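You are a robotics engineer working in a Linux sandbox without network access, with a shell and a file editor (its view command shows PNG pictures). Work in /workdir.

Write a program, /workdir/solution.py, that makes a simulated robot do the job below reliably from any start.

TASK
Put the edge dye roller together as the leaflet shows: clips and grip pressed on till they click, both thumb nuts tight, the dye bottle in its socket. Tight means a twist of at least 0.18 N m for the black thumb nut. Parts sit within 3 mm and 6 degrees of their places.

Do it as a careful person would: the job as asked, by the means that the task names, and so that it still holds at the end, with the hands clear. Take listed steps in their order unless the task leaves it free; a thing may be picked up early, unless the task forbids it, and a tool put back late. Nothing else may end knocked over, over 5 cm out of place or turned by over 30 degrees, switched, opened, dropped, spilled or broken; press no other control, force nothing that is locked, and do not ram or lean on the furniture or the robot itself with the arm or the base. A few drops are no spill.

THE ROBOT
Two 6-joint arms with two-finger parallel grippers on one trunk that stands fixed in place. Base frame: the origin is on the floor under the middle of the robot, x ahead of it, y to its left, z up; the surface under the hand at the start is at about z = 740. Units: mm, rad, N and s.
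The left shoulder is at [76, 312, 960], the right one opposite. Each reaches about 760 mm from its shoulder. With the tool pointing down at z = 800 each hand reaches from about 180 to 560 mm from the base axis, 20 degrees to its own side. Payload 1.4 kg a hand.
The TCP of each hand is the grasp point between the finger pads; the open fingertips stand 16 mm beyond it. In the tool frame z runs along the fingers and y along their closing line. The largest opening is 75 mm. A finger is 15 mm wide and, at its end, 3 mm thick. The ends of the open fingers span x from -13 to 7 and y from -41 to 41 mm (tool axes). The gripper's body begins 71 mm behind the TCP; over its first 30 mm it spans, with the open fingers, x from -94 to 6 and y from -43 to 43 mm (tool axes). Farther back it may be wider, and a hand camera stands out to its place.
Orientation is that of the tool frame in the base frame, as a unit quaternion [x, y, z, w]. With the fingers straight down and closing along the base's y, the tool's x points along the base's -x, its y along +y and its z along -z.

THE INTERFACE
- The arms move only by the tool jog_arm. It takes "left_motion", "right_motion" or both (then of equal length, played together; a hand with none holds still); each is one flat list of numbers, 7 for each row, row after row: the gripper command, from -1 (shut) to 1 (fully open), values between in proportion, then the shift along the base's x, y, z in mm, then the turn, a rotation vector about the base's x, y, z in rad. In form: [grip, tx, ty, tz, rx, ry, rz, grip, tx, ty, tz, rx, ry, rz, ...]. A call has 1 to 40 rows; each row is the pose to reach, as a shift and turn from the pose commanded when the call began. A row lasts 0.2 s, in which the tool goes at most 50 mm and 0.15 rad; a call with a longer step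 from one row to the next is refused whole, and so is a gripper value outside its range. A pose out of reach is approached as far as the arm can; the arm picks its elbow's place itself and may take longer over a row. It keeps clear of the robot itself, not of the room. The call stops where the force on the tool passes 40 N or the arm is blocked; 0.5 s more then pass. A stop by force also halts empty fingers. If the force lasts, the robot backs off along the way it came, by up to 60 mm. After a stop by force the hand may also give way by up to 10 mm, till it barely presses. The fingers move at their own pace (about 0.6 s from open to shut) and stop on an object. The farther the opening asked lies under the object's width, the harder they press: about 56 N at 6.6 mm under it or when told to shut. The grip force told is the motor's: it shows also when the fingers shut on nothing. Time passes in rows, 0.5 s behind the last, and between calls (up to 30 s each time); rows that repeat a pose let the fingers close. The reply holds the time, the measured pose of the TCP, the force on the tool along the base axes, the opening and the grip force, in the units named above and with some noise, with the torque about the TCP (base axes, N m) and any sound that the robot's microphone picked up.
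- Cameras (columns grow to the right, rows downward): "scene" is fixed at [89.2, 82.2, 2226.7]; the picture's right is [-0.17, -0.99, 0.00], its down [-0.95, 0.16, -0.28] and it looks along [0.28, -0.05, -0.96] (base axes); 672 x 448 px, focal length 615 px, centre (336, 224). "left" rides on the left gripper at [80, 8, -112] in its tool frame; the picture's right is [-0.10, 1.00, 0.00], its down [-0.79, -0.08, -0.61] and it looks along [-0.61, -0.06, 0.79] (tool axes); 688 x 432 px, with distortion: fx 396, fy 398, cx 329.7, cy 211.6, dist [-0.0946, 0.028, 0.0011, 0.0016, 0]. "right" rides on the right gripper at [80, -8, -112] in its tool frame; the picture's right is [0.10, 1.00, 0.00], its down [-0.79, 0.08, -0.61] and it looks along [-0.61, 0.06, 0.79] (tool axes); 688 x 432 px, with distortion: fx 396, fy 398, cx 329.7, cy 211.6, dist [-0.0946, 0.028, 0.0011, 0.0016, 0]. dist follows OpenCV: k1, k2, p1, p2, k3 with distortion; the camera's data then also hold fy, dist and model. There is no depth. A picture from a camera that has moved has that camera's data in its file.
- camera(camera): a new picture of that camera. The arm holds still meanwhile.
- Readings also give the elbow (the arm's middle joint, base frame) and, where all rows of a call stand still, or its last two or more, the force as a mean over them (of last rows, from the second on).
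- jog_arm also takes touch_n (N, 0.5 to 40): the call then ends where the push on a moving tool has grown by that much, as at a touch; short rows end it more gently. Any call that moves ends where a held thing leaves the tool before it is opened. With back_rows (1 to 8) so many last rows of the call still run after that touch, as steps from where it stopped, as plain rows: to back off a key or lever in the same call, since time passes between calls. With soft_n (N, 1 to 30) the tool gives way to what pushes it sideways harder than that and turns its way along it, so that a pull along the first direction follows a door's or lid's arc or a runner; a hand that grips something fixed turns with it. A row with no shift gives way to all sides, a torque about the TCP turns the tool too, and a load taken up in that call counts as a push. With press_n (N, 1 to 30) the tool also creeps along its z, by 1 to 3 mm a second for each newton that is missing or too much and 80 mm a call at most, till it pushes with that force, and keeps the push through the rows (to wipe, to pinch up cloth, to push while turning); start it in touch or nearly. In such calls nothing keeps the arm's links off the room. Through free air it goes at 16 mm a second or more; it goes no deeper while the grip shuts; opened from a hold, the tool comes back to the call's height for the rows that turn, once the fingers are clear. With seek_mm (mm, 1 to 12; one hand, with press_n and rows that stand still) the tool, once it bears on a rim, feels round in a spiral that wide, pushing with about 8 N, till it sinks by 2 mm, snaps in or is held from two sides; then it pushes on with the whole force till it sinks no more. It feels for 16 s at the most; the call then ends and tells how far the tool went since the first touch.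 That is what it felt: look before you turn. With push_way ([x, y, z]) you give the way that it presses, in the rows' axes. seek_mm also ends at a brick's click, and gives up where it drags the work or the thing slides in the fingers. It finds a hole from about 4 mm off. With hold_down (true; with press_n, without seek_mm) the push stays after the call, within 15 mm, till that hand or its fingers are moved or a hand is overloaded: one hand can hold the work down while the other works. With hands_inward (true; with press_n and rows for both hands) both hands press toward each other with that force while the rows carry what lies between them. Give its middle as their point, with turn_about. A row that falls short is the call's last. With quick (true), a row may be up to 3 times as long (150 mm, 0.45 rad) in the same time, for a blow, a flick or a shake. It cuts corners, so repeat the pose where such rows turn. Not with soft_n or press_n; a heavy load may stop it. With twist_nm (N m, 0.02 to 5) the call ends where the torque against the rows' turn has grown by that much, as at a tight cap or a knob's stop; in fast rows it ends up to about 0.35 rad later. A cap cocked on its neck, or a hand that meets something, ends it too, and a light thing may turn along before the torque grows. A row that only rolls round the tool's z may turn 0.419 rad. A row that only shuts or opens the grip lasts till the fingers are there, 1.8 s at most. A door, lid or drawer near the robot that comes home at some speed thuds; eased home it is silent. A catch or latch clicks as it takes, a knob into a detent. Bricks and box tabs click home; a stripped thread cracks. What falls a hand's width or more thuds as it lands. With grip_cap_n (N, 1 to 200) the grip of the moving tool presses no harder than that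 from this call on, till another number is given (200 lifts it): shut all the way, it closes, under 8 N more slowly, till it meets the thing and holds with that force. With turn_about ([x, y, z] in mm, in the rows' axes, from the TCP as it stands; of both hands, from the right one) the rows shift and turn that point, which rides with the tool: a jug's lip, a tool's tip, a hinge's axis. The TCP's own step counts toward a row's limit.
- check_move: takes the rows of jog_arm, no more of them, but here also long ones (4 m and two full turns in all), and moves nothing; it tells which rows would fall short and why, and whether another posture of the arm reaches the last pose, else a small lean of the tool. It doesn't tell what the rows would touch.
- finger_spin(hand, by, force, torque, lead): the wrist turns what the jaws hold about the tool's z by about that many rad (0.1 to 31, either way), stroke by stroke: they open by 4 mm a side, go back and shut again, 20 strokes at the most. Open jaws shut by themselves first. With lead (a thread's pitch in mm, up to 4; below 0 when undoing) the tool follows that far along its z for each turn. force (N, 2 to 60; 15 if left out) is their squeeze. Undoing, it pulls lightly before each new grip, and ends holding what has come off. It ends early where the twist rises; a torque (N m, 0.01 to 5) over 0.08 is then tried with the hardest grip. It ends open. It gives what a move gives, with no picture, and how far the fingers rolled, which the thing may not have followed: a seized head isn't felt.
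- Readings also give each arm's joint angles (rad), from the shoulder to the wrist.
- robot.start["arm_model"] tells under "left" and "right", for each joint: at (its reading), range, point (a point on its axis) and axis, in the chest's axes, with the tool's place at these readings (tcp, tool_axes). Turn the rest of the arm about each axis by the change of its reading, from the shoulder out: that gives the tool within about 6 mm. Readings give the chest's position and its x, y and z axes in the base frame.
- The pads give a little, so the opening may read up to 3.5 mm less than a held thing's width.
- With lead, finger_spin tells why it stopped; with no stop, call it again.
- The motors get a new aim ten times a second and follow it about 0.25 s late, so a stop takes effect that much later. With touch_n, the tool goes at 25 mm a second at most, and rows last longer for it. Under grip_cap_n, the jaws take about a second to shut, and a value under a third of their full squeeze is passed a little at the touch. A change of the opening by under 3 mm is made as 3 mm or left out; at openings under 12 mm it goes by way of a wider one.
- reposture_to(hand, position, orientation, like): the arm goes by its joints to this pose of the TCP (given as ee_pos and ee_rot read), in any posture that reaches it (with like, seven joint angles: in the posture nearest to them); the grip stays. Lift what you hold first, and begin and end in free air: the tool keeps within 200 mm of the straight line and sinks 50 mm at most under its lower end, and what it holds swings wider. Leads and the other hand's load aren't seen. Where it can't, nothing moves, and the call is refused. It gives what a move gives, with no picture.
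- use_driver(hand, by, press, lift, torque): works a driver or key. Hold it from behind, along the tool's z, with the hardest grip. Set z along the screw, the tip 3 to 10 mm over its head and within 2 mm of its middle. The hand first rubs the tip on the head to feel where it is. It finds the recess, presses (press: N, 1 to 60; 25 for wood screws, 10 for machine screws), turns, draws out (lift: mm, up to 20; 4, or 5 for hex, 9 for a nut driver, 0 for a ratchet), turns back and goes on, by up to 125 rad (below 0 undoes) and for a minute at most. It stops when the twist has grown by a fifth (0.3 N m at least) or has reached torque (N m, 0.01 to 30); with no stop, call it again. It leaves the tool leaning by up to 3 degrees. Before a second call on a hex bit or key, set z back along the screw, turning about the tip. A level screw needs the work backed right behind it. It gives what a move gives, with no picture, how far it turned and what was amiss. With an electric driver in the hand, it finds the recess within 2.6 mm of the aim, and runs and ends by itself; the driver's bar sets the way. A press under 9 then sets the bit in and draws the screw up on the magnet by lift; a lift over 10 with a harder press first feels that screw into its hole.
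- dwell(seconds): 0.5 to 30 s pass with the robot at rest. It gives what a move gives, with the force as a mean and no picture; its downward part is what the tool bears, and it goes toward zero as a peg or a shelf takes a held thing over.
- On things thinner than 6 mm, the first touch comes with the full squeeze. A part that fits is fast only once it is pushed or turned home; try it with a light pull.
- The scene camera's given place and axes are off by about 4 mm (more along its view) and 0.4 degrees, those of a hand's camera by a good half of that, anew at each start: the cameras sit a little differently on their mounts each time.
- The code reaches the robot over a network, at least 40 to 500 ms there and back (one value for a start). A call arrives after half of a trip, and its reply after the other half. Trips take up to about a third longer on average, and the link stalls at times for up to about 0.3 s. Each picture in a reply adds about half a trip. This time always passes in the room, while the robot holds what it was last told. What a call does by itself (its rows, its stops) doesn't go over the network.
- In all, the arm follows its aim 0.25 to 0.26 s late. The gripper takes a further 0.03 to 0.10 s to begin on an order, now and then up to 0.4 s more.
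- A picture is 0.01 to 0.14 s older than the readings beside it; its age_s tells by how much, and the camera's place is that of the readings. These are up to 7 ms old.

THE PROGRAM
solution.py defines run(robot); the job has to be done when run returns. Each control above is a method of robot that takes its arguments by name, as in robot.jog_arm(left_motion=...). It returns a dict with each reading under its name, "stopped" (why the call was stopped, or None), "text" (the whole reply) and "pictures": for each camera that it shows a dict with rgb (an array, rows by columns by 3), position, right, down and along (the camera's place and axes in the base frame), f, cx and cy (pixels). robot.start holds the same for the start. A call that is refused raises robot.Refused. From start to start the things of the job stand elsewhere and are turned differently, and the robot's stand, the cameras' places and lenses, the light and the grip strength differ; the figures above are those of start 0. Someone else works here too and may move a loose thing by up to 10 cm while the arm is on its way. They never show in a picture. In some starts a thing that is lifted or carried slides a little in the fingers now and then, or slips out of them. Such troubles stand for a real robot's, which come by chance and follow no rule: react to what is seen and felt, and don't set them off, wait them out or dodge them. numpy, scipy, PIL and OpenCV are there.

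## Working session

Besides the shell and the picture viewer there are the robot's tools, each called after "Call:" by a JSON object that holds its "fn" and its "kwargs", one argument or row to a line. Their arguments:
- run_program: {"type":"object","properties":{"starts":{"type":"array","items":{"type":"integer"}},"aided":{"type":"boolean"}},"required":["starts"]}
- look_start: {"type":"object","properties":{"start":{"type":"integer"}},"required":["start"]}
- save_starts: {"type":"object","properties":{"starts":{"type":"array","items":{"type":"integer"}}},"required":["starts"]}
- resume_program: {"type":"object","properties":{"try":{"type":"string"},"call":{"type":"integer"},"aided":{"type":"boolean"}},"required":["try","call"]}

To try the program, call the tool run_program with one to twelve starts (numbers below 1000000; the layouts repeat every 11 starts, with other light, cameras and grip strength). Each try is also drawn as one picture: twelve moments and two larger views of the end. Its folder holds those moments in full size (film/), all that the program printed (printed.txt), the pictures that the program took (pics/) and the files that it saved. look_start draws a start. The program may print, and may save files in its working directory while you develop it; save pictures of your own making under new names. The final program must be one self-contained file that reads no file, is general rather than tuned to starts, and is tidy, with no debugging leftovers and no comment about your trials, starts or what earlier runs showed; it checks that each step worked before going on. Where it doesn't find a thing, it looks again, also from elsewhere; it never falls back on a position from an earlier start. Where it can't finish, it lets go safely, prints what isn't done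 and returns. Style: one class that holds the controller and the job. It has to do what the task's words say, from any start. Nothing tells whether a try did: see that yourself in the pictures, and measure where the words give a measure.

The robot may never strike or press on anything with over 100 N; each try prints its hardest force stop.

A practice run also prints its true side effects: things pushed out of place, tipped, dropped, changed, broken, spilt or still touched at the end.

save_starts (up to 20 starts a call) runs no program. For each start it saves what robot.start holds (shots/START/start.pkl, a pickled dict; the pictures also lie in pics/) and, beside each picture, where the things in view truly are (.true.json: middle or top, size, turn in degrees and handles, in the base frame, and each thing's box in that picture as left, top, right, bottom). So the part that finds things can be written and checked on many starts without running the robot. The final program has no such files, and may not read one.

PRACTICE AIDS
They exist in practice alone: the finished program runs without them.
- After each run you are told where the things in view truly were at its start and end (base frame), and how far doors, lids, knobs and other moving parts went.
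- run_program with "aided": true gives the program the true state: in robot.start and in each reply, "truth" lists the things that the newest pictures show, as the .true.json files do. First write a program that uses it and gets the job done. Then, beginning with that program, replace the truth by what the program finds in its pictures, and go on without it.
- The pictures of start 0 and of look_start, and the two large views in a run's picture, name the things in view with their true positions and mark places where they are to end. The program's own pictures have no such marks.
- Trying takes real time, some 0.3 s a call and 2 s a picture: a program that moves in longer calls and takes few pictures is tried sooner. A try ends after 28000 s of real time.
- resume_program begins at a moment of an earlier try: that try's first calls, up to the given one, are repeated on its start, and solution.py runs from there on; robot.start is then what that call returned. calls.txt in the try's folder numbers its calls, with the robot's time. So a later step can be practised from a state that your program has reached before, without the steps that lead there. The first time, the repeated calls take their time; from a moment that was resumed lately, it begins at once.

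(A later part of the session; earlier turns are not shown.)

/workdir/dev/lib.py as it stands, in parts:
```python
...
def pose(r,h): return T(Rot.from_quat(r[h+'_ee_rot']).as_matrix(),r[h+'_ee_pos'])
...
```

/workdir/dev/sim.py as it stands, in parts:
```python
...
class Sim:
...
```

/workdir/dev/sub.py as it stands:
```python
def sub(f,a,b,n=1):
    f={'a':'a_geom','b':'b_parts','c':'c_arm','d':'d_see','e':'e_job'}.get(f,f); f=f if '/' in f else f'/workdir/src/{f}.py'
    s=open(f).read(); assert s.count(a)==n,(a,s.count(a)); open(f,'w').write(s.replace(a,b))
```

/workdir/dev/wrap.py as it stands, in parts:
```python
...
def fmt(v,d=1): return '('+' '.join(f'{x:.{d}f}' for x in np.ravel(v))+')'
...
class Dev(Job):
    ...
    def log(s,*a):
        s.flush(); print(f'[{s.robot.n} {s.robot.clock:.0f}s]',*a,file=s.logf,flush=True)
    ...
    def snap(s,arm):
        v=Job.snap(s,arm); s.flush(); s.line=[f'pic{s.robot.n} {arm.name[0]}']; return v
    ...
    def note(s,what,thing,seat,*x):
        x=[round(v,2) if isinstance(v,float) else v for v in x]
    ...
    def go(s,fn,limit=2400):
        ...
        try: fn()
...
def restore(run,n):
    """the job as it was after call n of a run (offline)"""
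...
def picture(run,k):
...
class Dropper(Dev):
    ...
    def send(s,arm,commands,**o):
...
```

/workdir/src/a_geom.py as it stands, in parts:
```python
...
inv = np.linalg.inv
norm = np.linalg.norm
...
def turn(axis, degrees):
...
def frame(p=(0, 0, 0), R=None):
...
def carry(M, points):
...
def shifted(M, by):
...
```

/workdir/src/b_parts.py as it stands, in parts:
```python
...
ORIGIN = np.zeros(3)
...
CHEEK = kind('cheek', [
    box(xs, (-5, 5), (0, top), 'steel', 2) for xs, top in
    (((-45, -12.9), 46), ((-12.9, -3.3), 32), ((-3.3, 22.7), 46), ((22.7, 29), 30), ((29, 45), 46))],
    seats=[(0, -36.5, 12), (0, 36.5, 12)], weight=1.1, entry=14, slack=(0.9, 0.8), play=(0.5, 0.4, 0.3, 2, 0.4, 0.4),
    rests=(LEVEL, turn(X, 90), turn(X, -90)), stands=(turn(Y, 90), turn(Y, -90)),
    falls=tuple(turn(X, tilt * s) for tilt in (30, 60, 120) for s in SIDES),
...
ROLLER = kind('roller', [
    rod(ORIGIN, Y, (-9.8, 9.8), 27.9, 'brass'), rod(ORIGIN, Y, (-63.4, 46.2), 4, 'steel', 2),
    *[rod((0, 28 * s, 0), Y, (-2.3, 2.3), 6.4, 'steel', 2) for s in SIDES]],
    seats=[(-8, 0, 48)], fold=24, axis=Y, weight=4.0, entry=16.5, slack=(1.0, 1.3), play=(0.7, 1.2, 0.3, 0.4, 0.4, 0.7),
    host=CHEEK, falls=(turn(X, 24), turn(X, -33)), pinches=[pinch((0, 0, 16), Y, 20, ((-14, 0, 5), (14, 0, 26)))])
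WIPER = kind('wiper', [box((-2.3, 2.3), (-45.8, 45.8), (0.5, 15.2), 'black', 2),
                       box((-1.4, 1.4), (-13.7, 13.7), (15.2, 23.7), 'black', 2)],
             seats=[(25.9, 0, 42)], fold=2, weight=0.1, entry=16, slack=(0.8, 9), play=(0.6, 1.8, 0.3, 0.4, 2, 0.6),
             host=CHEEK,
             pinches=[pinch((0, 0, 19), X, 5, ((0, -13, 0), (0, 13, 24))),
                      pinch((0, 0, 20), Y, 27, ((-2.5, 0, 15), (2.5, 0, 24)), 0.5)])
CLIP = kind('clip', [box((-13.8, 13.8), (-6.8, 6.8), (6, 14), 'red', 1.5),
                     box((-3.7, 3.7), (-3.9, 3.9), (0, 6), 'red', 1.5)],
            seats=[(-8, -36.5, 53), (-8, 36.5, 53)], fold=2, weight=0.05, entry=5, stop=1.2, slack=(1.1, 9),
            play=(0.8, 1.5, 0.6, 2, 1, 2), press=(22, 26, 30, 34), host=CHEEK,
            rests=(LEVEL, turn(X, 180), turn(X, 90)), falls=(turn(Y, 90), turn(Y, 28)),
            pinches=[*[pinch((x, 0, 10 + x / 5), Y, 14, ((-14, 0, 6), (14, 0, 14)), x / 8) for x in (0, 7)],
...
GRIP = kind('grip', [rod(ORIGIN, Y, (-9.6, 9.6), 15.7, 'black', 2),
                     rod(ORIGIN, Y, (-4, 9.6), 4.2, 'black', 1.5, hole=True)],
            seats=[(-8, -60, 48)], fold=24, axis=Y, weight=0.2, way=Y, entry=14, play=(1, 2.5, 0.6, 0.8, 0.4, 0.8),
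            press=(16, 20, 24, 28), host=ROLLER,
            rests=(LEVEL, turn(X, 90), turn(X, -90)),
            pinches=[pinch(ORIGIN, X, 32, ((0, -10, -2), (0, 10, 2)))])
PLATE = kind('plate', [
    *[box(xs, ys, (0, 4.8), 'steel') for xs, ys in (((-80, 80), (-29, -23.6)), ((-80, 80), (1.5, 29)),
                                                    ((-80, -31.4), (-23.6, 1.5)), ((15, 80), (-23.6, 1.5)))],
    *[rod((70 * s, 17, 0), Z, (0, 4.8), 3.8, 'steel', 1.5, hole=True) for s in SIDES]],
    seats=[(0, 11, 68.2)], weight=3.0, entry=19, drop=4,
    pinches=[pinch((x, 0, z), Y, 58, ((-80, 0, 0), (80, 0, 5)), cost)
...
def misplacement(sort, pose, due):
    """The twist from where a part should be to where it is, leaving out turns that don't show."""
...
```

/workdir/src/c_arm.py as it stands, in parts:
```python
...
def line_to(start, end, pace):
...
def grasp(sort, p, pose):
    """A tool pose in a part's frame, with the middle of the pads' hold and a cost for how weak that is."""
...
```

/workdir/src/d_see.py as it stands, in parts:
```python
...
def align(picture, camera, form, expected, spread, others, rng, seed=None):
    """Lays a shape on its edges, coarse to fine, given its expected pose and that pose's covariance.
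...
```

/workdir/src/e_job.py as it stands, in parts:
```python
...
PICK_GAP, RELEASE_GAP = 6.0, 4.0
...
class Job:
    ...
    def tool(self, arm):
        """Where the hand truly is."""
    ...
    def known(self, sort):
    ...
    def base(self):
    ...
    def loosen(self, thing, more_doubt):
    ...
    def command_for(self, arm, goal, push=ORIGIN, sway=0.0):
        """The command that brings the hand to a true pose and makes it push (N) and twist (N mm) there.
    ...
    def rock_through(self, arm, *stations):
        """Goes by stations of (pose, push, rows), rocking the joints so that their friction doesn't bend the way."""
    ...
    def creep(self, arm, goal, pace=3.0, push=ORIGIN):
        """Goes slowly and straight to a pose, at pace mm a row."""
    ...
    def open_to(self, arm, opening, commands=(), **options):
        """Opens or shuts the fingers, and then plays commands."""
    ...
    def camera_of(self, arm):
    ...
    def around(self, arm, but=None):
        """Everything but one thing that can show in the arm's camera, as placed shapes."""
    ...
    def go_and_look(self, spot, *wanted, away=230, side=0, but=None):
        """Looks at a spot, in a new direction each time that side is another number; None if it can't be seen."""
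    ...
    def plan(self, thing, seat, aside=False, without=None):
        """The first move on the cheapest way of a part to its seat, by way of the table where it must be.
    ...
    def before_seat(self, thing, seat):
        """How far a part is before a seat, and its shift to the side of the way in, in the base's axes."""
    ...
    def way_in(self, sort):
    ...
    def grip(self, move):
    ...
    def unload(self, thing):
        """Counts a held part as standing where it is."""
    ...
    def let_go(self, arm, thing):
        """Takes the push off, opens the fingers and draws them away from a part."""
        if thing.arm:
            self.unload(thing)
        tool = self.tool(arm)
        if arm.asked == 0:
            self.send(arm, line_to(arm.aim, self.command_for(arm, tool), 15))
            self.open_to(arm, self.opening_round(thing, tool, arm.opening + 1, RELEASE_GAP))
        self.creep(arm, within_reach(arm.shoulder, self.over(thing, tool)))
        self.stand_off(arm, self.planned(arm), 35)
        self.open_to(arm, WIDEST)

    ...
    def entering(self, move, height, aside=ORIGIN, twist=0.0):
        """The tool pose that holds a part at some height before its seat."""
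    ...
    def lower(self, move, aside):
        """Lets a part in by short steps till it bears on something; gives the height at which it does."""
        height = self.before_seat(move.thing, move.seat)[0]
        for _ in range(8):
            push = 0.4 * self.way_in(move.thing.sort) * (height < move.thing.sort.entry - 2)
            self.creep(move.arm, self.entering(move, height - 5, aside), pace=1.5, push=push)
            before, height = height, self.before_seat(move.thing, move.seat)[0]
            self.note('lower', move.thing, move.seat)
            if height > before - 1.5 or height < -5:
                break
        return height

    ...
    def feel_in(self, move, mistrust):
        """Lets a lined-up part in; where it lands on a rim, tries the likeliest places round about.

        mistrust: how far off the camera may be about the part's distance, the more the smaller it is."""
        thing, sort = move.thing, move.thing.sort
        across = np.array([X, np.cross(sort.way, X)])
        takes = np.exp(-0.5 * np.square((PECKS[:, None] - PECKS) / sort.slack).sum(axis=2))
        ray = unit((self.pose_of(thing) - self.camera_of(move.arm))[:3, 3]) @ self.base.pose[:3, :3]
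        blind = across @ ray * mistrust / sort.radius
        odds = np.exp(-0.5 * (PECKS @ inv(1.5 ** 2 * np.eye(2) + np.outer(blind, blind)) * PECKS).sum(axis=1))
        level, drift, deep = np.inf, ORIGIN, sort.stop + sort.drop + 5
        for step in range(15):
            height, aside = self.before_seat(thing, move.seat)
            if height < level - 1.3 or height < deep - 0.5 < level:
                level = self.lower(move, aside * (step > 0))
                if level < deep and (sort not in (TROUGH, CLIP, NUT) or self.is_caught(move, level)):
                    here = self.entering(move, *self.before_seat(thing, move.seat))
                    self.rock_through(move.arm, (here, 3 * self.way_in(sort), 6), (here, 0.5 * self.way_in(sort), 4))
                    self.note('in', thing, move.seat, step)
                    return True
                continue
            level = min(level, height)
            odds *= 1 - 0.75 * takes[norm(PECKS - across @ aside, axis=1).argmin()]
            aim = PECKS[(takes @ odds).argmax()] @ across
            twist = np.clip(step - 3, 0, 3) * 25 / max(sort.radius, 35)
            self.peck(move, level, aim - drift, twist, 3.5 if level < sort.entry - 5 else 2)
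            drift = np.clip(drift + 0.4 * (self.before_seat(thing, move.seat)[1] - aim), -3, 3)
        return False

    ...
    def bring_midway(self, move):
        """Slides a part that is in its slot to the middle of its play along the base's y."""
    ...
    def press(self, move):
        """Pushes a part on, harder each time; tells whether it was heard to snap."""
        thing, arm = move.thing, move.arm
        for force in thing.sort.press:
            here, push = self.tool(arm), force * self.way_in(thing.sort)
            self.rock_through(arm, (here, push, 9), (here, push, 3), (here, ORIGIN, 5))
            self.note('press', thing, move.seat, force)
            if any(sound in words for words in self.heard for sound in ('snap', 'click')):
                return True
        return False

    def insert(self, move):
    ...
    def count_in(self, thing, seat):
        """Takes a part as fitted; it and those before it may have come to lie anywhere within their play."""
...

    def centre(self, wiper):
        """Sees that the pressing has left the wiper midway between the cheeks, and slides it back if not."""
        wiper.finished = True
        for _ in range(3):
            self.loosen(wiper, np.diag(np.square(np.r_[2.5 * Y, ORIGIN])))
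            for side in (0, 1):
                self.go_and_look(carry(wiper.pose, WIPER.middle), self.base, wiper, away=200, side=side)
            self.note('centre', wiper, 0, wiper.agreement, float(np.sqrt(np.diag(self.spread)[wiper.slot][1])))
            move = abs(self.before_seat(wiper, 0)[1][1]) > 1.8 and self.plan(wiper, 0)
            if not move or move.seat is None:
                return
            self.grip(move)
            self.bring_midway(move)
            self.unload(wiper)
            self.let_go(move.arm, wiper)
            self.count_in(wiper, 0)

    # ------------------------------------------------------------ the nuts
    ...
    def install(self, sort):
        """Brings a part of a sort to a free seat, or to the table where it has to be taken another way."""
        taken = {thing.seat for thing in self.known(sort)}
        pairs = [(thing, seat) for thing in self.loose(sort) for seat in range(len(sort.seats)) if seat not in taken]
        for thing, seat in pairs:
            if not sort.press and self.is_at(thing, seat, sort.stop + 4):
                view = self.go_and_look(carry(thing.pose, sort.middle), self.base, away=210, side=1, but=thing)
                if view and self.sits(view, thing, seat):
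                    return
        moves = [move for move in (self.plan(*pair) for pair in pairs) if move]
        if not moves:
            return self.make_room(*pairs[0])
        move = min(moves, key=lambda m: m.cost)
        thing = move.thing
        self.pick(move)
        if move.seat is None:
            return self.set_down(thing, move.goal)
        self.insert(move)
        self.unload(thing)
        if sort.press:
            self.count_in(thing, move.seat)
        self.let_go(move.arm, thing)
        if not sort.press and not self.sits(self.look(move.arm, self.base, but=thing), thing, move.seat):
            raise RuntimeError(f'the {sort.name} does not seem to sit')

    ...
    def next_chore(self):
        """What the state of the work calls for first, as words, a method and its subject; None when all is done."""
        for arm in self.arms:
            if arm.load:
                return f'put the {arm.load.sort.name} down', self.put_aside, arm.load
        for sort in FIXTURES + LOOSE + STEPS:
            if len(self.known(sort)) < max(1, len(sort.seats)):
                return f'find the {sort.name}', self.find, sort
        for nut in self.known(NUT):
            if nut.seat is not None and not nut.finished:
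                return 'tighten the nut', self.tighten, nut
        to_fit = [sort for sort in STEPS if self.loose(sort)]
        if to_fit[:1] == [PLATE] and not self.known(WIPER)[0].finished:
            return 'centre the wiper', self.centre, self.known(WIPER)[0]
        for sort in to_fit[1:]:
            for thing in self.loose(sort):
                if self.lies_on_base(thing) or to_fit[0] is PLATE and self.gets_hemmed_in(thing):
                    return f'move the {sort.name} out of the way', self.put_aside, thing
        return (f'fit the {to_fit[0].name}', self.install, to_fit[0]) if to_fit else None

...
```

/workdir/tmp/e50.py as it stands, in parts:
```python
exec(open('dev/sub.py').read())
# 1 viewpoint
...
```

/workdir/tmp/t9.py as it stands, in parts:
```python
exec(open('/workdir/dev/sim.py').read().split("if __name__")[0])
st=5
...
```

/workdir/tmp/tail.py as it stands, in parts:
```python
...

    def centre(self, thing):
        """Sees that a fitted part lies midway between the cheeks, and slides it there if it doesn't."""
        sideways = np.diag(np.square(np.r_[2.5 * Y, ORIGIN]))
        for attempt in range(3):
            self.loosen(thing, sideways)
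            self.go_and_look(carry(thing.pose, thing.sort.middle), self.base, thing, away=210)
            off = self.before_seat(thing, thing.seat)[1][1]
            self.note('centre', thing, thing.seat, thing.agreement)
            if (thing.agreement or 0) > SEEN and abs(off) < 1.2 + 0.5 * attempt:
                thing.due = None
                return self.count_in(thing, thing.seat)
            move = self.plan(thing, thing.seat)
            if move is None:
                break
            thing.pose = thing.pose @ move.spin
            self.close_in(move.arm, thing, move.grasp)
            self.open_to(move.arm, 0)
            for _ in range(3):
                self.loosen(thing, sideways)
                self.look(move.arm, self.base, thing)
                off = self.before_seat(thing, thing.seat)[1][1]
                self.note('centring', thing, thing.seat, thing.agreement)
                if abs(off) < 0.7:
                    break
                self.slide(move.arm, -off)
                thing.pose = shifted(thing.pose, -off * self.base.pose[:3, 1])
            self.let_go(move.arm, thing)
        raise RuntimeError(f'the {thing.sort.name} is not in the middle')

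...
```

```bash
cd /workdir; cat > tmp/u10.py <<'E'
exec(open('/workdir/dev/wrap.py').read())
import re
rng=np.random.default_rng(0)
def parts(run,k):
    j=restore(run,k); p,h=picture(run,k); arm=[a for a in j.arms if a.name==h][0]
    p['levels']=p['rgb']*np.median(arm.gains,axis=0).astype('f'); cam=j.camera_of(arm); B=j.base.pose; out=[]
    for t in [t for t in j.known(CLIP) if t.seat==1]+[t for t in j.known(CHEEK) if t.seat==1]+j.known(ROLLER)+j.known(GRIP)+j.known(WIPER):
        s=t.sort; due=B@s.seats[t.seat]
        f=align(p,cam,s.form,due,s.play+np.diag(np.r_[0,2.5*(s is not CHEEK),0,0,0,0]**2),j.around(arm,t),rng)
        o=misplacement(s,f.pose,due) if f else None
        out.append(np.nan if not f or f.agreement<.4 else (-np.degrees(o[3]) if s is CHEEK else o[1]))
    return out
print('clip1 cheek1-tilt roller grip wiper')
for f in sorted(glob.glob('/workdir/runs/01[89]_start*/log.txt')+glob.glob('/workdir/runs/020_start*/log.txt')):
    run=f.split('/')[-2]; L=open(f).read()
    m=re.search(r'== centre the wiper(.*?)\] centre wiper',L,re.S)
    if not m: continue
    ks=[int(x) for x in re.findall(r'pic(\d+)',m.group(1))]
    g=re.findall(r'(?:in|press) grip 0 \(\S+ (\S+) \S+\)\(.*?\) (\d+)',L); a=re.findall(r'PICK grip.*?(left|right) seat 0.*-> z (\(.*?\))',L)[-1]
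    import warnings; warnings.simplefilter('ignore')
    print(run[-3:],fmt(np.nanmean([parts(run,k) for k in ks[:2]],axis=0)),a[0][0],a[1],g)
E
timeout 400 python3 tmp/u10.py; grep -A3 "in grip" runs/020_start144/log.txt | cut -c1-200;  grep -A3 "in grip" runs/020_start143/log.txt | cut -c1-200
```

```text
clip1 cheek1-tilt roller grip wiper
132 (0.1 1.0 1.4 4.4 1.7) r (-0.00 0.13 -0.99) [('3.2', '2'), ('3.0', '16'), ('2.9', '20')]
133 (1.7 2.2 2.1 2.9 0.3) r (-0.00 0.13 -0.99) [('2.9', '0'), ('2.9', '16'), ('3.8', '20')]
134 (-1.2 -1.2 0.1 2.3 1.6) r (0.22 0.50 -0.84) [('-0.6', '8'), ('-1.5', '16'), ('2.1', '20')]
135 (-1.2 -0.5 0.4 2.1 nan) r (-0.00 0.26 -0.97) [('3.2', '0'), ('2.3', '16'), ('2.8', '20')]
136 (-0.7 -0.1 0.7 2.4 -0.9) r (-0.00 0.26 -0.97) [('2.6', '0'), ('1.6', '16'), ('1.9', '20')]
137 (-1.1 -0.7 0.4 2.0 nan) r (-0.00 0.38 -0.92) [('1.9', '0'), ('1.6', '16'), ('2.6', '20')]
138 (-0.0 0.1 0.9 1.9 -0.1) r (0.00 0.61 -0.79) [('1.3', '0'), ('0.4', '16'), ('-0.4', '20')]
140 (-0.4 -0.2 0.7 1.9 0.1) r (-0.00 0.26 -0.97) [('3.2', '0'), ('2.9', '16'), ('2.1', '20')]
141 (-0.2 0.1 0.8 1.8 0.8) r (-0.00 0.71 -0.71) [('0.7', '0'), ('-0.3', '16'), ('-0.6', '20')]
142 (0.4 0.9 nan 1.9 0.0) r (0.18 0.71 -0.68) [('2.5', '0'), ('1.7', '16')]
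143 (-1.0 -0.6 0.3 1.6 0.5) r (-0.00 0.13 -0.99) [('3.1', '2'), ('1.5', '16'), ('1.5', '20')]
144 (2.4 2.6 2.5 3.9 1.1) r (-0.00 0.13 -0.99) [('2.4', '0'), ('1.5', '16'), ('2.5', '20')]
145 (-0.7 -0.7 0.3 2.1 1.5) r (0.22 0.50 -0.84) [('-1.7', '4'), ('-0.8', '16'), ('2.3', '20')]
147 (-1.2 -0.2 0.5 1.9 0.3) r (-0.00 0.26 -0.97) [('2.9', '0'), ('2.8', '16'), ('2.3', '20')]
148 (-1.3 -0.7 0.2 2.3 nan) r (-0.00 0.26 -0.97) [('1.8', '0'), ('0.6', '16'), ('1.1', '20')]
149 (0.6 -0.0 0.9 1.7 -1.4) r (0.00 0.61 -0.79) [('0.2', '0'), ('-0.3', '16'), ('-0.2', '20')]
150 (-1.2 -1.1 0.1 2.3 -1.1) r (0.20 0.61 -0.77) [('1.0', '2'), ('0.8', '16'), ('0.5', '20')]
151 (0.3 1.0 1.3 2.4 1.1) r (-0.00 0.26 -0.97) [('3.9', '2'), ('3.2', '16'), ('3.2', '20')]
152 (-0.6 -0.3 0.5 1.5 0.0) r (-0.00 0.71 -0.71) [('1.0', '0'), ('0.1', '16'), ('0.6', '20')]
154 (2.1 2.8 2.3 3.6 1.0) r (-0.00 0.13 -0.99) [('2.8', '2'), ('2.1', '16'), ('3.4', '20')]
[352 788s] in grip 0 (-0.6 2.4 -0.7)(0.1 -0.0 0.1) 0 F (-2.4 -0.1 -0.7) lag (0.0 -1.7 -0.9)
[353 793s] press grip 0 (-0.9 1.5 -1.0)(0.1 0.0 0.0) 16 F (0.3 -0.7 0.1) lag (-0.3 -1.0 -0.3)
[354 798s]    !! heard: snap
[354 798s] press grip 0 (-0.8 2.5 -0.8)(0.4 0.0 -0.2) 20 F (0.5 -0.4 -0.3) lag (0.1 0.9 0.2)
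[391 947s] in grip 0 (-1.1 3.1 -0.6)(-0.4 0.0 -0.1) 2 F (-1.3 -1.0 -0.5) lag (0.4 -3.0 -0.9)
[392 952s] press grip 0 (-1.1 1.5 -0.1)(-0.8 0.0 -0.2) 16 F (-3.0 -1.0 -0.4) lag (-0.0 -1.5 0.5)
[393 957s]    !! heard: snap
[393 957s] press grip 0 (-1.1 1.5 0.2)(-0.9 0.0 -0.5) 20 F (-1.5 -0.8 -1.4) lag (0.0 0.0 0.3)
```

```bash
cd /workdir; cat dev/sub.py; cat > tmp/e1.py <<'E'
exec(open('dev/sub.py').read())
# plate: let go above the clip
sub('e','''        height = self.before_seat(move.thing, move.seat)[0]
        for _ in range(8):
            push = 0.4 * self.way_in(move.thing.sort) * (height < move.thing.sort.entry - 2)
            self.creep(move.arm, self.entering(move, height - 5, aside), pace=1.5, push=push)
''','''        sort, height = move.thing.sort, self.before_seat(move.thing, move.seat)[0]
        least = sort.drop + 1.5 if sort.drop else -np.inf
        for _ in range(8):
            push = 0.4 * self.way_in(sort) * (height < sort.entry - 2)
            self.creep(move.arm, self.entering(move, max(height - 5, least), aside), pace=1.5, push=push)
''',1)
sub('e','''        """Lets a part in by short steps till it bears on something; gives the height at which it does."""''',
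 '''        """Lets a part in by short steps till it bears on something or has to drop; gives its height there."""''',1)
sub('e','''                    here = self.entering(move, *self.before_seat(thing, move.seat))
                    self.rock_through(move.arm, (here, 3 * self.way_in(sort), 6), (here, 0.5 * self.way_in(sort), 4))
''','''                    here, way = self.entering(move, *self.before_seat(thing, move.seat)), self.way_in(sort)
                    if not sort.drop:
                        self.rock_through(move.arm, (here, 3 * way, 6), (here, 0.5 * way, 4))
''',1)
sub('e','''        if arm.asked == 0:
            self.send(arm, line_to(arm.aim, self.command_for(arm, tool), 15))
            self.open_to''','''        if arm.asked == 0:
            if not thing.sort.drop:
                self.send(arm, line_to(arm.aim, self.command_for(arm, tool), 15))
            self.open_to''',1)
# clip: tip and re-centre between presses
sub('e','''        """Pushes a part on, harder each time; tells whether it was heard to snap."""
        thing, arm = move.thing, move.arm
        for force in thing.sort.press:
            here, push = self.tool(arm), force * self.way_in(thing.sort)
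''','''        """Pushes a part on, harder each time, and a clip also tipped both ways; tells whether it was heard to snap."""
        thing, arm = move.thing, move.arm
        for force, tip in zip(thing.sort.press, (0, 0, 5, -10, 5)):
            if thing.sort is CLIP and force > thing.sort.press[1]:
                self.bring_midway(move)
            pivot = frame(carry(thing.pose, thing.sort.middle))
            here = self.tool(arm) @ pivot @ frame(R=turn(Y, tip * (thing.sort is CLIP))) @ inv(pivot)
            push = force * self.way_in(thing.sort)
''',1)
sub('b','press=(22, 26, 30, 34)','press=(22, 26, 28, 28, 32)',1)
# centre the roller too
sub('e','''    def centre(self, wiper):
        """Sees that the pressing has left the wiper midway between the cheeks, and slides it back if not."""
        wiper.finished = True
        for _ in range(3):
            self.loosen(wiper, np.diag(np.square(np.r_[2.5 * Y, ORIGIN])))
            for side in (0, 1):
                self.go_and_look(carry(wiper.pose, WIPER.middle), self.base, wiper, away=200, side=side)
            self.note('centre', wiper, 0, wiper.agreement, float(np.sqrt(np.diag(self.spread)[wiper.slot][1])))
            move = abs(self.before_seat(wiper, 0)[1][1]) > 1.8 and self.plan(wiper, 0)
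            if not move or move.seat is None:
                return
            self.grip(move)
            self.bring_midway(move)
            self.unload(wiper)
            self.let_go(move.arm, wiper)
            self.count_in(wiper, 0)
''','''    def centre(self, thing):
        """Sees that the pressing has left a part midway between the cheeks, and slides it back if not."""
        thing.finished = True
        for _ in range(3):
            self.loosen(thing, np.diag(np.square(np.r_[2.5 * Y, ORIGIN])))
            for side in (0, 1):
                self.go_and_look(carry(thing.pose, thing.sort.middle), self.base, thing, away=200, side=side)
            self.note('centre', thing, 0, thing.agreement, float(np.sqrt(np.diag(self.spread)[thing.slot][1])))
            move = abs(self.before_seat(thing, 0)[1][1]) > 1.7 and self.plan(thing, 0)
            if not move or move.seat is None:
                return
            self.grip(move)
            self.bring_midway(move)
            self.unload(thing)
            self.let_go(move.arm, thing)
            self.count_in(thing, 0)
''',1)
sub('e','''        if to_fit[:1] == [PLATE] and not self.known(WIPER)[0].finished:
            return 'centre the wiper', self.centre, self.known(WIPER)[0]
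''','''        for thing in self.known(ROLLER) + self.known(WIPER):
            if to_fit[:1] == [PLATE] and not thing.finished:
                return f'centre the {thing.sort.name}', self.centre, thing
''',1)
E
python3 tmp/e1.py; cat dev/env.py; cat > tmp/u11.py <<'E'
exec(open('/workdir/dev/wrap.py').read())
import re
for f in sorted(glob.glob('/workdir/runs/019_start*/log.txt')+glob.glob('/workdir/runs/020_start*/log.txt')):
    run=f.split('/')[-2]; L=open(f).read()
    m=re.search(r'\[(\d+) \d+s\] centre wiper',L)
    if not m: continue
    j=restore(run,int(m.group(1))); out=[]
    for t in j.things: t.sort.grasps=t.sort.grasps
    for s in (ROLLER,GRIP):
        t=j.known(s)[0]; mv=j.plan(t,0)
        out.append(f'{s.name} '+(f'{mv.arm.name[0]} seat {mv.seat} cost {mv.cost:.1f} z {fmt((t.pose@mv.spin@mv.grasp.pose)[:3,2],2)}' if mv else 'None'))
    print(run[-3:],*out)
E
timeout 400 python3 tmp/u11.py
```

```text
def sub(f,a,b,n=1):
    f={'a':'a_geom','b':'b_parts','c':'c_arm','d':'d_see','e':'e_job'}.get(f,f); f=f if '/' in f else f'/workdir/src/{f}.py'
    s=open(f).read(); assert s.count(a)==n,(a,s.count(a)); open(f,'w').write(s.replace(a,b))
import sys,os; sys.path.insert(0,'/workdir/dev'); os.environ['OPENBLAS_NUM_THREADS']='1'
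import lib,pickle,time,json,glob
for _f in sorted(glob.glob('/workdir/src/*.py')): exec(compile(open(_f).read(),_f,'exec'))
np.set_printoptions(precision=2,suppress=True,linewidth=200)
rng=np.random.default_rng(0)
def draw(p,cam,items,scene,sc=2,col=(255,0,255),im=None):
    if im is None: im=cv2.resize(p['rgb'],None,fx=sc,fy=sc,interpolation=cv2.INTER_CUBIC)
    for f,M in items:
        for q in outline(p,cam,f,M,scene).pixels: cv2.circle(im,tuple(((q+.5)*sc*16-8).round().astype(int)),11,col,-1,cv2.LINE_AA,4)
    return im
def show(ims,out='/workdir/tmp/a.png',cols=2,flip=False):
    ims=[(i[::-1,::-1] if flip else i) for i in ims]
    H=max(i.shape[0] for i in ims);W=max(i.shape[1] for i in ims)
    ims=[np.pad(i,((0,H-i.shape[0]),(0,W-i.shape[1]),(0,0))) for i in ims]
    while len(ims)%cols: ims.append(ims[0]*0)
    cv2.imwrite(out,np.vstack([np.hstack(ims[i:i+cols]) for i in range(0,len(ims),cols)])[:,:,::-1])
NAMES={'dye trough':TROUGH,'small dye bottle':BOTTLE,'bearing cheek':CHEEK,'black wiper bar':WIPER,'brass roller':ROLLER,'steel work plate':PLATE,'blue guide fence':FENCE,'red bearing clip':CLIP,'black turning grip':GRIP,'black thumb nut':NUT,'roller parts board':PARTS_BOARD,'roller rest':ROLLER_REST}
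132 roller r seat 0 cost 1.2 z (0.25 -0.00 -0.97) grip r seat 0 cost 1.3 z (-0.00 0.13 -0.99)
133 roller r seat 0 cost 1.0 z (-0.01 0.00 -1.00) grip r seat 0 cost 1.0 z (-0.01 0.00 -1.00)
134 roller r seat 0 cost 1.5 z (0.50 0.01 -0.87) grip r seat 0 cost 1.6 z (-0.00 0.38 -0.92)
135 roller r seat 0 cost 1.2 z (0.38 -0.00 -0.93) grip r seat 0 cost 1.5 z (-0.00 0.38 -0.92)
136 roller r seat 0 cost 1.4 z (0.38 0.00 -0.92) grip r seat 0 cost 1.4 z (-0.00 0.26 -0.97)
137 roller r seat 0 cost 1.4 z (0.38 -0.00 -0.92) grip r seat 0 cost 1.2 z (-0.00 0.13 -0.99)
138 roller l seat 0 cost 1.4 z (0.39 -0.00 -0.92) grip r seat 0 cost 2.3 z (0.00 0.71 -0.71)
140 roller r seat 0 cost 1.2 z (0.26 0.00 -0.97) grip r seat 0 cost 1.5 z (-0.01 0.38 -0.92)
141 roller l seat 0 cost 1.2 z (0.25 -0.00 -0.97) grip r seat 0 cost 2.3 z (-0.01 0.71 -0.71)
142 roller l seat 0 cost 0.8 z (0.00 0.00 -1.00) grip l seat 0 cost 1.1 z (-0.01 0.00 -1.00)
143 roller r seat 0 cost 1.1 z (0.26 -0.01 -0.97) grip r seat 0 cost 1.2 z (0.00 0.13 -0.99)
144 roller r seat 0 cost 1.0 z (-0.00 0.01 -1.00) grip r seat 0 cost 1.0 z (-0.01 0.00 -1.00)
145 roller r seat 0 cost 1.4 z (0.50 0.01 -0.87) grip r seat 0 cost 1.6 z (0.02 0.38 -0.92)
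147 roller r seat 0 cost 1.2 z (0.38 -0.00 -0.93) grip r seat 0 cost 1.5 z (-0.01 0.38 -0.92)
148 roller r seat 0 cost 1.4 z (0.38 0.00 -0.93) grip r seat 0 cost 1.2 z (-0.00 0.13 -0.99)
149 roller l seat 0 cost 1.4 z (0.39 0.00 -0.92) grip r seat 0 cost 2.3 z (0.01 0.71 -0.71)
150 roller l seat 0 cost 1.3 z (0.50 0.01 -0.87) grip r seat 0 cost 2.9 z (-0.00 0.79 -0.61)
151 roller r seat 0 cost 1.2 z (0.25 -0.00 -0.97) grip r seat 0 cost 1.4 z (-0.01 0.38 -0.92)
152 roller l seat 0 cost 1.2 z (0.25 -0.00 -0.97) grip r seat 0 cost 2.3 z (-0.00 0.71 -0.71)
154 roller r seat 0 cost 1.2 z (0.26 0.00 -0.97) grip r seat 0 cost 1.3 z (0.01 0.13 -0.99)
```

```bash
cd /workdir; cat > tmp/e2.py <<'E'
exec(open('dev/sub.py').read())
sub('e','''            if not thing.sort.drop:
                self.send(arm, line_to(arm.aim, self.command_for(arm, tool), 15))
''','''            self.send(arm, line_to(arm.aim, self.command_for(arm, tool), 15))
''',1)
sub('e','''        self.insert(move)
        self.unload(thing)
''','''        self.insert(move)
        self.unload(thing)
        if sort.drop:
            self.open_to(move.arm, move.arm.opening + 2 * PICK_GAP)
            thing.pose = shifted(thing.pose, -Z * self.before_seat(thing, move.seat)[0])
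''',1)
E
python3 tmp/e2.py; cat dev/sim.py | head -150
```

```text
"""offline kinematic mock with a crude renderer; usage: sim.py START [method]"""
exec(open('/workdir/dev/wrap.py').read())
BASES={10:(482.5,199),1:(483,-199),8:(533,-50),6:(534,50),0:(533,-50),2:(533,0),3:(533,-50),4:(533,-50),5:(533,-50),7:(583,50),9:(533,50)}
def layout(st):
    f=f'/workdir/dev/layout{st}.pkl'
    if os.path.exists(f): return [[KINDS[n],M] for n,M in pickle.load(open(f,'rb'))]
    T=json.load(open(f'/workdir/shots/{st}/pics/000_scene.true.json'))['things']; W=[[BASE,frame((*BASES[st],740))]]
    for x in T:
        s=NAMES[x['name']]; R=turn(Z,x['yaw']+90)
        if s is WIPER or s is PLATE:
            b=PARTS_BOARD if s is WIPER else ROLLER_REST; q=[p for r,p in b.riders if r is s][0]
            M=frame(np.r_[(x['centre']-R@np.array(q,float))[:2],740],R); W.append([b,M]); W+=[[r,M@frame(p)] for r,p in b.riders]
        if s in LOOSE:
            if x['tilt']>60: R=R@turn(X,90 if x['tilt']<130 else 180)
            W.append([s,resting(s,R,np.r_[x['centre'][:2],x['foot_top_z'][0]])])
    return W
RAYS={}
def render(p,cam,items):
    h,w=p['rgb'].shape[:2]; key=(p['f'],p['cx'])
    if key not in RAYS:
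        r=sight(p,np.eye(4),np.stack(np.meshgrid(np.arange(w),np.arange(h)),-1).reshape(-1,2)).reshape(h,w,3); RAYS[key]=r.astype('f')
    rays=RAYS[key]; im=np.tile(np.float32(TONES['table']),(h,w,1)); zb=np.full((h,w),1e9,'f'); eye=cam[:3,3]
    for form,M in items:
        for so in form.solids:
            C=carry(M,so.corners); px,d=project(p,cam,C)
            if d.min()<4: continue
            lo=np.clip(px.min(0)-8,0,(w,h)).astype(int); hi=np.clip(px.max(0)+9,0,(w,h)).astype(int)
            if (hi-lo).min()<1: continue
            sl=np.s_[lo[1]:hi[1],lo[0]:hi[0]]; L=inv(M)@cam; n=(so.planes[:,:3]@L[:3,:3]).astype('f')
            slope=rays[sl]@n.T+1e-9; t=-(so.planes[:,:3]@L[:3,3]+so.planes[:,3]).astype('f')/slope
            ent=np.where(slope<0,t,0); k=ent.argmax(-1); e=ent.max(-1); hit=(e<np.where(slope>0,t,1e9).min(-1))&(e<zb[sl])&(e>0)
            tone=np.nan_to_num(np.array(TONES[so.tone],float),nan=150); sh=0.75+0.3*(so.planes[:,:3]@M[:3,:3].T)@unit((0.5,0.3,0.8))
            zb[sl][hit]=e[hit]; im[sl][hit]=sh[k[hit],None]*tone
    return np.clip(cv2.GaussianBlur(im,(0,0),0.8)+rng.normal(size=im.shape)*1.5,0,255).astype(np.uint8)
class Sim:
    class Refused(Exception): pass
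    def __init__(s,st):
        s.start=pickle.load(open(f'/workdir/shots/{st}/start.pkl','rb')); s.W=layout(st%11); s.st={k:v for k,v in s.start.items() if k!='pictures'}; s.st['text']=''
        s.cmd={h:lib.pose(s.st,h) for h in('left','right')}; s.mount={h:inv(s.cmd[h])@given_camera(s.start['pictures'][h]) for h in s.cmd}
        s.at=dict(s.cmd); s.held={h:None for h in s.cmd}; s.w={h:75. for h in s.cmd}; s.n=0; s.turns={}
        s.start=dict(s.start,pictures={h:s.camera(h)['pictures'][h] for h in('left','right','scene')})
    def camera(s,camera):
        p=dict(s.start['pictures'][camera]); items=[(k.form,M) for k,M in s.W]
        if camera=='scene': cam=given_camera(p)
        else:
            cam=s.at[camera]@s.mount[camera]; p.update(position=cam[:3,3],right=cam[:3,0],down=cam[:3,1],along=cam[:3,2]); items+=hand_items(s.at[camera],s.w[camera])[1:]
        p['rgb']=render(p,cam,items); s.n+=1; s.st['clock']+=.3
        return {'pictures':{camera:p},'text':'','stopped':None}
    def seated(s,t): return any(norm((s.W[0][1]@q-t[1])[:3,3])<2 for q in t[0].seats)
    def jog_arm(s,left_motion=None,right_motion=None,**k):
        s.n+=1; s.st=dict(s.st,text='',stopped=None,heard=None)
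        for h,m in(('left',left_motion),('right',right_motion)):
            if m is None: continue
            m=np.array(m).reshape(-1,7); assert 0<len(m)<=40 and abs(m[:,0]).max()<=1; M0=prev=s.cmd[h]; s.st['clock']+=len(m)*.2+.8
            for r in m:
                F=nudged(M0,r[1:]); g=gap(F,prev); assert norm(g[:3])<50 and norm(g[3:])<.15,'step'
                if inverse(lib.SH[h],F)[1]<-.03: print('unreachable row',s.n,h,F[:3,3])
                prev=F; ask=(r[0]+1)*37.5
                if s.held[h] and ask>s.w[h]+1: s.held[h]=None
                if not s.held[h]:
                    if ask<s.w[h]-1:
                        for t in s.W:
                            for q in t[0].pinches:
                                for S in t[0].spins:
                                    L=inv(F)@t[1]@S
                                    if not s.held[h] and abs((L[:3,:3]@q.axis)[1])>.9 and norm(carry(L,q.point)-(0,0,9))<10 and ask<q.width<s.w[h]+1: s.held[h]=(t,inv(F)@t[1]); s.w[h]=q.width-1
                    if not s.held[h]: s.w[h]=ask
                else:
                    t=s.held[h][0]; Jq=jacobian(lib.SH[h],inverse(lib.SH[h],F)[0]); F=nudged(F,-Jq@(Jq[2]*t[0].weight/1000/STIFFNESS)); M=F@s.held[h][1]
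                    for seat in t[0].seats:
                        d=(inv(s.W[0][1]@seat)@M)[:3,3]; over=d@t[0].way
                        if t[0] is NUT and norm(d)<40:
                            s.turns[id(t)]=s.turns.get(id(t),0)+('twist_nm' in k)*abs(g[5])/6.283; over+=max(0,6-2*s.turns[id(t)]); s.st['stopped']='torque' if 'twist_nm' in k and s.turns[id(t)]>3 else None
                        was=(inv(s.W[0][1]@seat)@t[1])[:3,3]
                        if norm(np.cross(was,t[0].way))<4 and norm(was)<25:
                            if over>0: F=shifted(F,-t[0].way*over)
                            side=d-t[0].way*(d@t[0].way)
                            if was@t[0].way>-t[0].entry: F=shifted(F,np.clip(side,-.8,.8)-side); F=frame(F[:3,3],F[:3,:3]) if over<3 or t[0] is NUT else shifted(t[1]@inv(s.held[h][1]),0)
                            if over>8 and t[0].press: s.st['heard']='snap'
                    F=shifted(F,Z*max(0,740-lowest(t[0].form,F@s.held[h][1]))); t[1]=F@s.held[h][1]
            s.cmd[h]=prev; s.at[h]=F; s.st[h+'_ee_pos']=list(F[:3,3]); s.st[h+'_ee_rot']=list(Rotation.from_matrix(F[:3,:3]).as_quat()); s.st[h+'_gripper_width']=s.w[h]
        return s.st
if __name__=='__main__':
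    st=int(sys.argv[1]); d=f'/workdir/runs/sim{st}'; os.system(f'rm -rf {d}'); os.makedirs(d); os.chdir(d); sim=Sim(st); sim.n=0
    j=Dev(sim)
    j.go(j.work,int(sys.argv[2]) if len(sys.argv)>2 else 550)
```

```bash
cd /workdir; cat > tmp/e3.py <<'E'
exec(open('dev/sub.py').read())
f='/workdir/dev/sim.py'
sub(f,"                if s.held[h] and ask>s.w[h]+1: s.held[h]=None\n","""                if s.held[h] and ask>s.w[h]+1:
                    t=s.held[h][0]; s.held[h]=None
                    if t[0].drop and norm((s.W[0][1]@t[0].seats[0]-t[1])[:3,3])<9: t[1][2,3]=(s.W[0][1]@t[0].seats[0])[2,3]
                    if t[0] is GRIP and norm((s.W[0][1]@t[0].seats[0]-t[1])[:3,3])<9:
                        for u in s.W:
                            if u[0] is ROLLER: u[1][1,3]+=2.4
""")
sub(f,"if over>8 and t[0].press: s.st['heard']='snap'","""if over>8 and t[0].press and not s.st['heard'] and s.turns.get('last')!=s.n:
                                s.turns['last']=s.n; s.turns[id(t)]=s.turns.get(id(t),0)+1
                                if s.turns[id(t)]>=4: s.st['heard']='snap'""")
E
python3 tmp/e3.py; (timeout 400 python3 dev/sim.py 6 > tmp/s6.txt 2>&1 &  timeout 400 python3 dev/sim.py 1 > tmp/s1.txt 2>&1; wait); for s in 6 1; do tail -3 tmp/s$s.txt; grep -E "MISHAP|END|press|centre|in plate|released plate|slide|lower plate" runs/sim$s/log.txt | cut -c1-150; done
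```

```text
[217 423s] press clip 1 (0.0 0.6 0.1)(0.0 0.3 -0.0) 22 F (-0.8 -0.4 0.0) lag (0.1 -0.0 0.1)
[218 428s] press clip 1 (0.1 0.6 0.2)(0.0 0.3 -0.0) 26 F (-0.8 -0.4 0.0) lag (0.1 -0.0 0.1)
[220 433s] press clip 1 (0.1 0.6 0.2)(5.0 0.2 -0.0) 28 F (-0.8 -0.4 0.0) lag (0.1 -0.6 0.1)
[249 494s] slide 1.04 0.0 -0.01
[251 499s] press clip 0 (-0.1 -0.0 0.0)(-0.3 0.4 -0.1) 22 F (0.4 -1.0 0.3) lag (0.0 -0.0 -0.0)
[252 504s] press clip 0 (-0.1 -0.0 0.0)(-0.3 0.4 -0.1) 26 F (0.4 -1.0 0.3) lag (0.0 -0.0 -0.0)
[254 509s] press clip 0 (-0.1 0.0 0.1)(-0.3 5.4 -0.1) 28 F (0.4 -1.0 0.3) lag (0.6 -0.0 -0.0)
[280 560s] press grip 0 (-0.2 2.3 0.2)(0.5 -0.0 0.3) 16 F (0.4 -1.0 0.3) lag (0.0 -0.0 -0.0)
[281 565s] press grip 0 (-0.2 2.3 0.2)(0.5 -0.0 0.3) 20 F (0.4 -1.0 0.3) lag (0.0 -0.0 -0.0)
[282 570s] press grip 0 (-0.2 2.2 0.2)(0.5 -0.0 0.3) 24 F (0.4 -1.0 0.3) lag (0.0 -0.0 -0.0)
[287 577s] == centre the roller
[292 593s] centre roller 0 (-0.1 3.2 -0.3)(0.2 -0.0 0.6) 0.65 1.75
[302 607s] slide -3.14 0.0 0.16
[312 621s] centre roller 0 (-0.2 -0.3 -0.3)(-0.1 -0.0 0.3) 0.67 1.74
[312 621s] == centre the wiper
[316 627s] centre wiper 0 (0.1 0.7 -0.0)(0.1 0.2 -0.1) 0.72 1.84
[332 661s] lower plate 0 (-0.2 -0.3 17.9)(-0.1 0.1 0.0) F (0.4 -1.0 0.3) lag (-0.2 -0.3 -1.0)
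[333 663s] lower plate 0 (-0.2 -0.3 12.0)(-0.1 0.1 0.0) F (0.4 -1.0 0.3) lag (-0.2 -0.3 -1.0)
[334 665s] lower plate 0 (-1.0 -0.8 3.4)(-0.4 0.5 0.1) F (0.4 -1.0 0.3) lag (0.5 0.1 -0.9)
[335 667s] lower plate 0 (-0.9 -0.8 1.9)(-0.4 0.5 0.1) F (0.4 -1.0 0.3) lag (0.5 0.1 -0.9)
[336 669s] lower plate 0 (-0.9 -0.8 1.9)(-0.4 0.5 0.1) F (0.4 -1.0 0.3) lag (0.5 0.1 -0.9)
[336 669s] in plate 0 (-0.9 -0.8 1.9)(-0.4 0.5 0.1) 0 F (0.4 -1.0 0.3) lag (0.5 0.1 -0.9)
[341 674s] released plate 0 (-0.7 -0.8 0.2)(-0.1 0.5 0.0) 0.76 0.76 [-0.5 -0.8  0.1]
[533 1130s] END cpu 70
[248 513s] press clip 0 (-0.2 -0.2 0.2)(0.1 0.3 0.1) 22 F (0.2 -0.2 0.3) lag (0.0 0.0 0.0)
[249 517s] press clip 0 (-0.2 -0.2 0.2)(0.1 0.3 0.1) 26 F (0.2 -0.2 0.3) lag (0.0 0.0 0.0)
[251 522s] press clip 0 (-0.4 -0.1 0.2)(0.1 5.4 0.1) 28 F (0.2 -0.2 0.3) lag (0.4 0.0 0.0)
[305 638s] press clip 1 (-0.6 -0.7 0.4)(-0.1 0.0 -0.0) 22 F (0.2 -0.2 0.3) lag (-0.0 0.0 0.0)
[306 643s] press clip 1 (-0.6 -0.7 0.4)(-0.1 0.0 -0.0) 26 F (0.2 -0.2 0.3) lag (-0.0 0.0 0.0)
[308 648s] press clip 1 (-0.7 -0.7 0.4)(-0.1 5.0 -0.0) 28 F (0.2 -0.2 0.3) lag (0.5 0.0 0.0)
[334 699s] press grip 0 (1.1 -0.8 -0.7)(0.5 -0.0 0.1) 16 F (0.2 -0.2 0.3) lag (0.0 -0.0 -0.0)
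[335 704s] press grip 0 (1.2 -0.8 -0.7)(0.5 -0.0 0.1) 20 F (0.2 -0.2 0.3) lag (0.0 -0.0 -0.0)
[336 709s] press grip 0 (1.2 -0.8 -0.7)(0.6 -0.0 0.2) 24 F (0.2 -0.2 0.3) lag (0.0 -0.0 -0.0)
[341 716s] == centre the roller
[345 723s] centre roller 0 (-0.3 1.8 -0.3)(0.1 -0.0 0.3) 0.67 1.64
[355 738s] slide -1.57 0.0 0.73
[356 742s] slide -1.57 0.42 0.72
[357 745s] slide -1.57 0.84 0.72
[358 748s] slide -1.57 1.25 0.72
[359 751s] slide -1.57 1.67 0.72
[360 754s] slide -1.57 2.08 0.72
[361 758s] slide -1.57 2.5 0.72
[362 761s] slide -1.57 2.92 0.72
[363 764s] slide -1.57 3.33 0.72
[373 777s] centre roller 0 (-0.2 -0.6 -0.4)(-0.1 -0.0 0.1) 0.6 1.64
[373 777s] == centre the wiper
[377 782s] centre wiper 0 (-0.1 -0.7 0.0)(0.0 0.5 0.1) 0.73 1.7
[392 809s] lower plate 0 (-0.0 -0.1 19.9)(-0.0 0.0 0.0) F (0.2 -0.2 0.3) lag (-0.2 -0.1 -0.1)
[393 811s] lower plate 0 (-0.1 -0.1 14.8)(-0.0 0.0 0.0) F (0.2 -0.2 0.3) lag (-0.2 -0.1 -0.1)
[394 813s] lower plate 0 (-0.6 -0.2 8.6)(-0.1 0.2 0.0) F (0.2 -0.2 0.3) lag (-0.2 -0.1 -0.1)
[395 815s] lower plate 0 (-0.6 -0.2 4.3)(-0.1 0.2 0.0) F (0.2 -0.2 0.3) lag (-0.2 -0.1 -0.1)
[396 817s] lower plate 0 (-0.6 -0.2 4.3)(-0.1 0.2 0.0) F (0.2 -0.2 0.3) lag (-0.2 -0.1 -0.1)
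[396 817s] in plate 0 (-0.6 -0.2 4.3)(-0.1 0.2 0.0) 0 F (0.2 -0.2 0.3) lag (-0.2 -0.1 -0.1)
[401 823s] released plate 0 (-0.6 -0.2 -0.2)(-0.3 0.1 -0.1) 0.75 0.73 [-0.5 -0.2 -0.2]
[569 1247s] END cpu 87
```

```bash
cd /workdir; cat > tmp/e4.py <<'E'
exec(open('dev/sub.py').read())
sub('e',"push = 0.4 * self.way_in(sort) * (height < sort.entry - 2)","push = 0.4 * self.way_in(sort) * (least + 8 < height < sort.entry - 2)",1)
E
python3 tmp/e4.py; (timeout 400 python3 dev/sim.py 6 > tmp/s6.txt 2>&1 &  timeout 400 python3 dev/sim.py 8 > tmp/s8.txt 2>&1; wait); for s in 6 8; do tail -3 tmp/s$s.txt; grep -E "MISHAP|END|centre r|in plate|released plate|lower plate" runs/sim$s/log.txt | cut -c1-150; done
cat > solution.py <<'E'
exec(open('/workdir/dev/wrap.py').read())
def run(robot):
    j=Dev(robot); j.go(j.work,3300)
E
```

```text
[292 593s] centre roller 0 (-0.1 3.2 -0.3)(0.2 -0.0 0.6) 0.65 1.75
[312 621s] centre roller 0 (-0.2 -0.3 -0.3)(-0.1 -0.0 0.3) 0.67 1.74
[332 661s] lower plate 0 (-0.2 -0.3 17.9)(-0.1 0.1 0.0) F (0.4 -1.0 0.3) lag (-0.2 -0.3 -1.0)
[333 663s] lower plate 0 (-0.2 -0.3 12.0)(-0.1 0.1 0.0) F (0.4 -1.0 0.3) lag (-0.2 -0.3 -1.0)
[334 665s] lower plate 0 (-0.2 -0.3 6.1)(-0.1 0.1 0.0) F (0.4 -1.0 0.3) lag (-0.2 -0.3 -1.0)
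[335 667s] lower plate 0 (-0.2 -0.3 4.6)(-0.1 0.1 0.0) F (0.4 -1.0 0.3) lag (-0.2 -0.3 -1.0)
[336 669s] lower plate 0 (-0.3 -0.3 4.6)(-0.1 0.1 0.0) F (0.4 -1.0 0.3) lag (-0.2 -0.3 -1.0)
[336 669s] in plate 0 (-0.3 -0.3 4.6)(-0.1 0.1 0.0) 0 F (0.4 -1.0 0.3) lag (-0.2 -0.3 -1.0)
[341 674s] released plate 0 (-0.1 -0.2 0.2)(0.2 0.0 -0.0) 0.76 0.76 [-0.  -0.2  0.1]
[533 1130s] END cpu 73
[273 566s] centre roller 0 (-0.3 1.8 -0.4)(0.0 0.0 0.4) 0.63 1.74
[293 593s] centre roller 0 (-0.2 -0.5 -0.5)(-0.2 0.0 0.4) 0.63 1.74
[337 670s] lower plate 0 (-0.1 -0.2 19.1)(-0.1 0.1 0.0) F (0.5 0.2 0.2) lag (-0.1 -0.2 -0.3)
[338 672s] lower plate 0 (-0.1 -0.2 13.8)(-0.1 0.1 0.0) F (0.5 0.2 0.2) lag (-0.2 -0.2 -0.3)
[339 675s] lower plate 0 (-1.0 -0.7 6.7)(-0.2 0.3 0.0) F (0.5 0.2 0.2) lag (0.0 -0.2 -0.3)
[340 677s] lower plate 0 (-0.1 -0.2 5.2)(-0.1 0.1 0.0) F (0.5 0.2 0.2) lag (-0.2 -0.2 -0.3)
[340 677s] in plate 0 (-0.1 -0.2 5.2)(-0.1 0.1 0.0) 0 F (0.5 0.2 0.2) lag (-0.2 -0.2 -0.3)
[345 682s] released plate 0 (0.1 -0.1 0.2)(0.1 -0.0 -0.1) 0.75 0.74 [ 0.2 -0.   0.2]
[552 1195s] END cpu 86
```

```bash
cd /workdir; cat > solution.py <<'E'
exec(open('/workdir/dev/wrap.py').read())
class T(Dev):
    def centre(s,thing):
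        if thing.sort is ROLLER and not getattr(s,'forced',0):
            s.forced=1
            s.loosen(thing, np.diag(np.square(np.r_[2.5 * Y, ORIGIN])))
            for side in (0, 1):
                s.go_and_look(carry(thing.pose, thing.sort.middle), s.base, thing, away=200, side=side)
            s.note('forced centre',thing,0,thing.agreement)
            move=s.plan(thing,0)
            if move and move.seat is not None:
                s.grip(move); s.bring_midway(move); s.note('midway',thing,0); s.unload(thing); s.let_go(move.arm,thing); s.count_in(thing,0)
        Dev.centre(s,thing)
def run(robot):
    j=T(robot); j.go(j.work,3000)
E
sed -e 's/^if __name__.*/if 0:/' dev/sim.py > tmp/simlib.py; cat > tmp/dry.py <<'E'
src=open('/workdir/tmp/simlib.py').read(); exec(src)
d='/workdir/runs/sim2'; os.system(f'rm -rf {d}'); os.makedirs(d); os.chdir(d); sim=Sim(2); sim.n=0
exec(open('/workdir/solution.py').read().split('\n',1)[1]); run(sim)
E
timeout 400 python3 tmp/dry.py; grep -E "MISHAP|END|centre r|midway|released plate" runs/sim2/log.txt | cut -c1-150
```

```text
[321 661s] forced centre roller 0 (-0.0 1.8 -0.4)(-0.1 -0.0 0.5) 0.65
[332 676s] midway roller 0 (0.3 -0.0 -0.4)(-0.5 -0.0 0.2) F (0.0 -0.1 -0.2) lag (0.0 0.0 -0.1)
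[341 690s] centre roller 0 (-0.3 -0.1 -0.4)(-0.6 0.0 0.0) 0.66 1.75
[369 747s] released plate 0 (0.0 -0.3 0.3)(0.2 0.1 0.1) 0.75 0.75 [ 0.1 -0.3  0.2]
[591 1257s] END cpu 86
```

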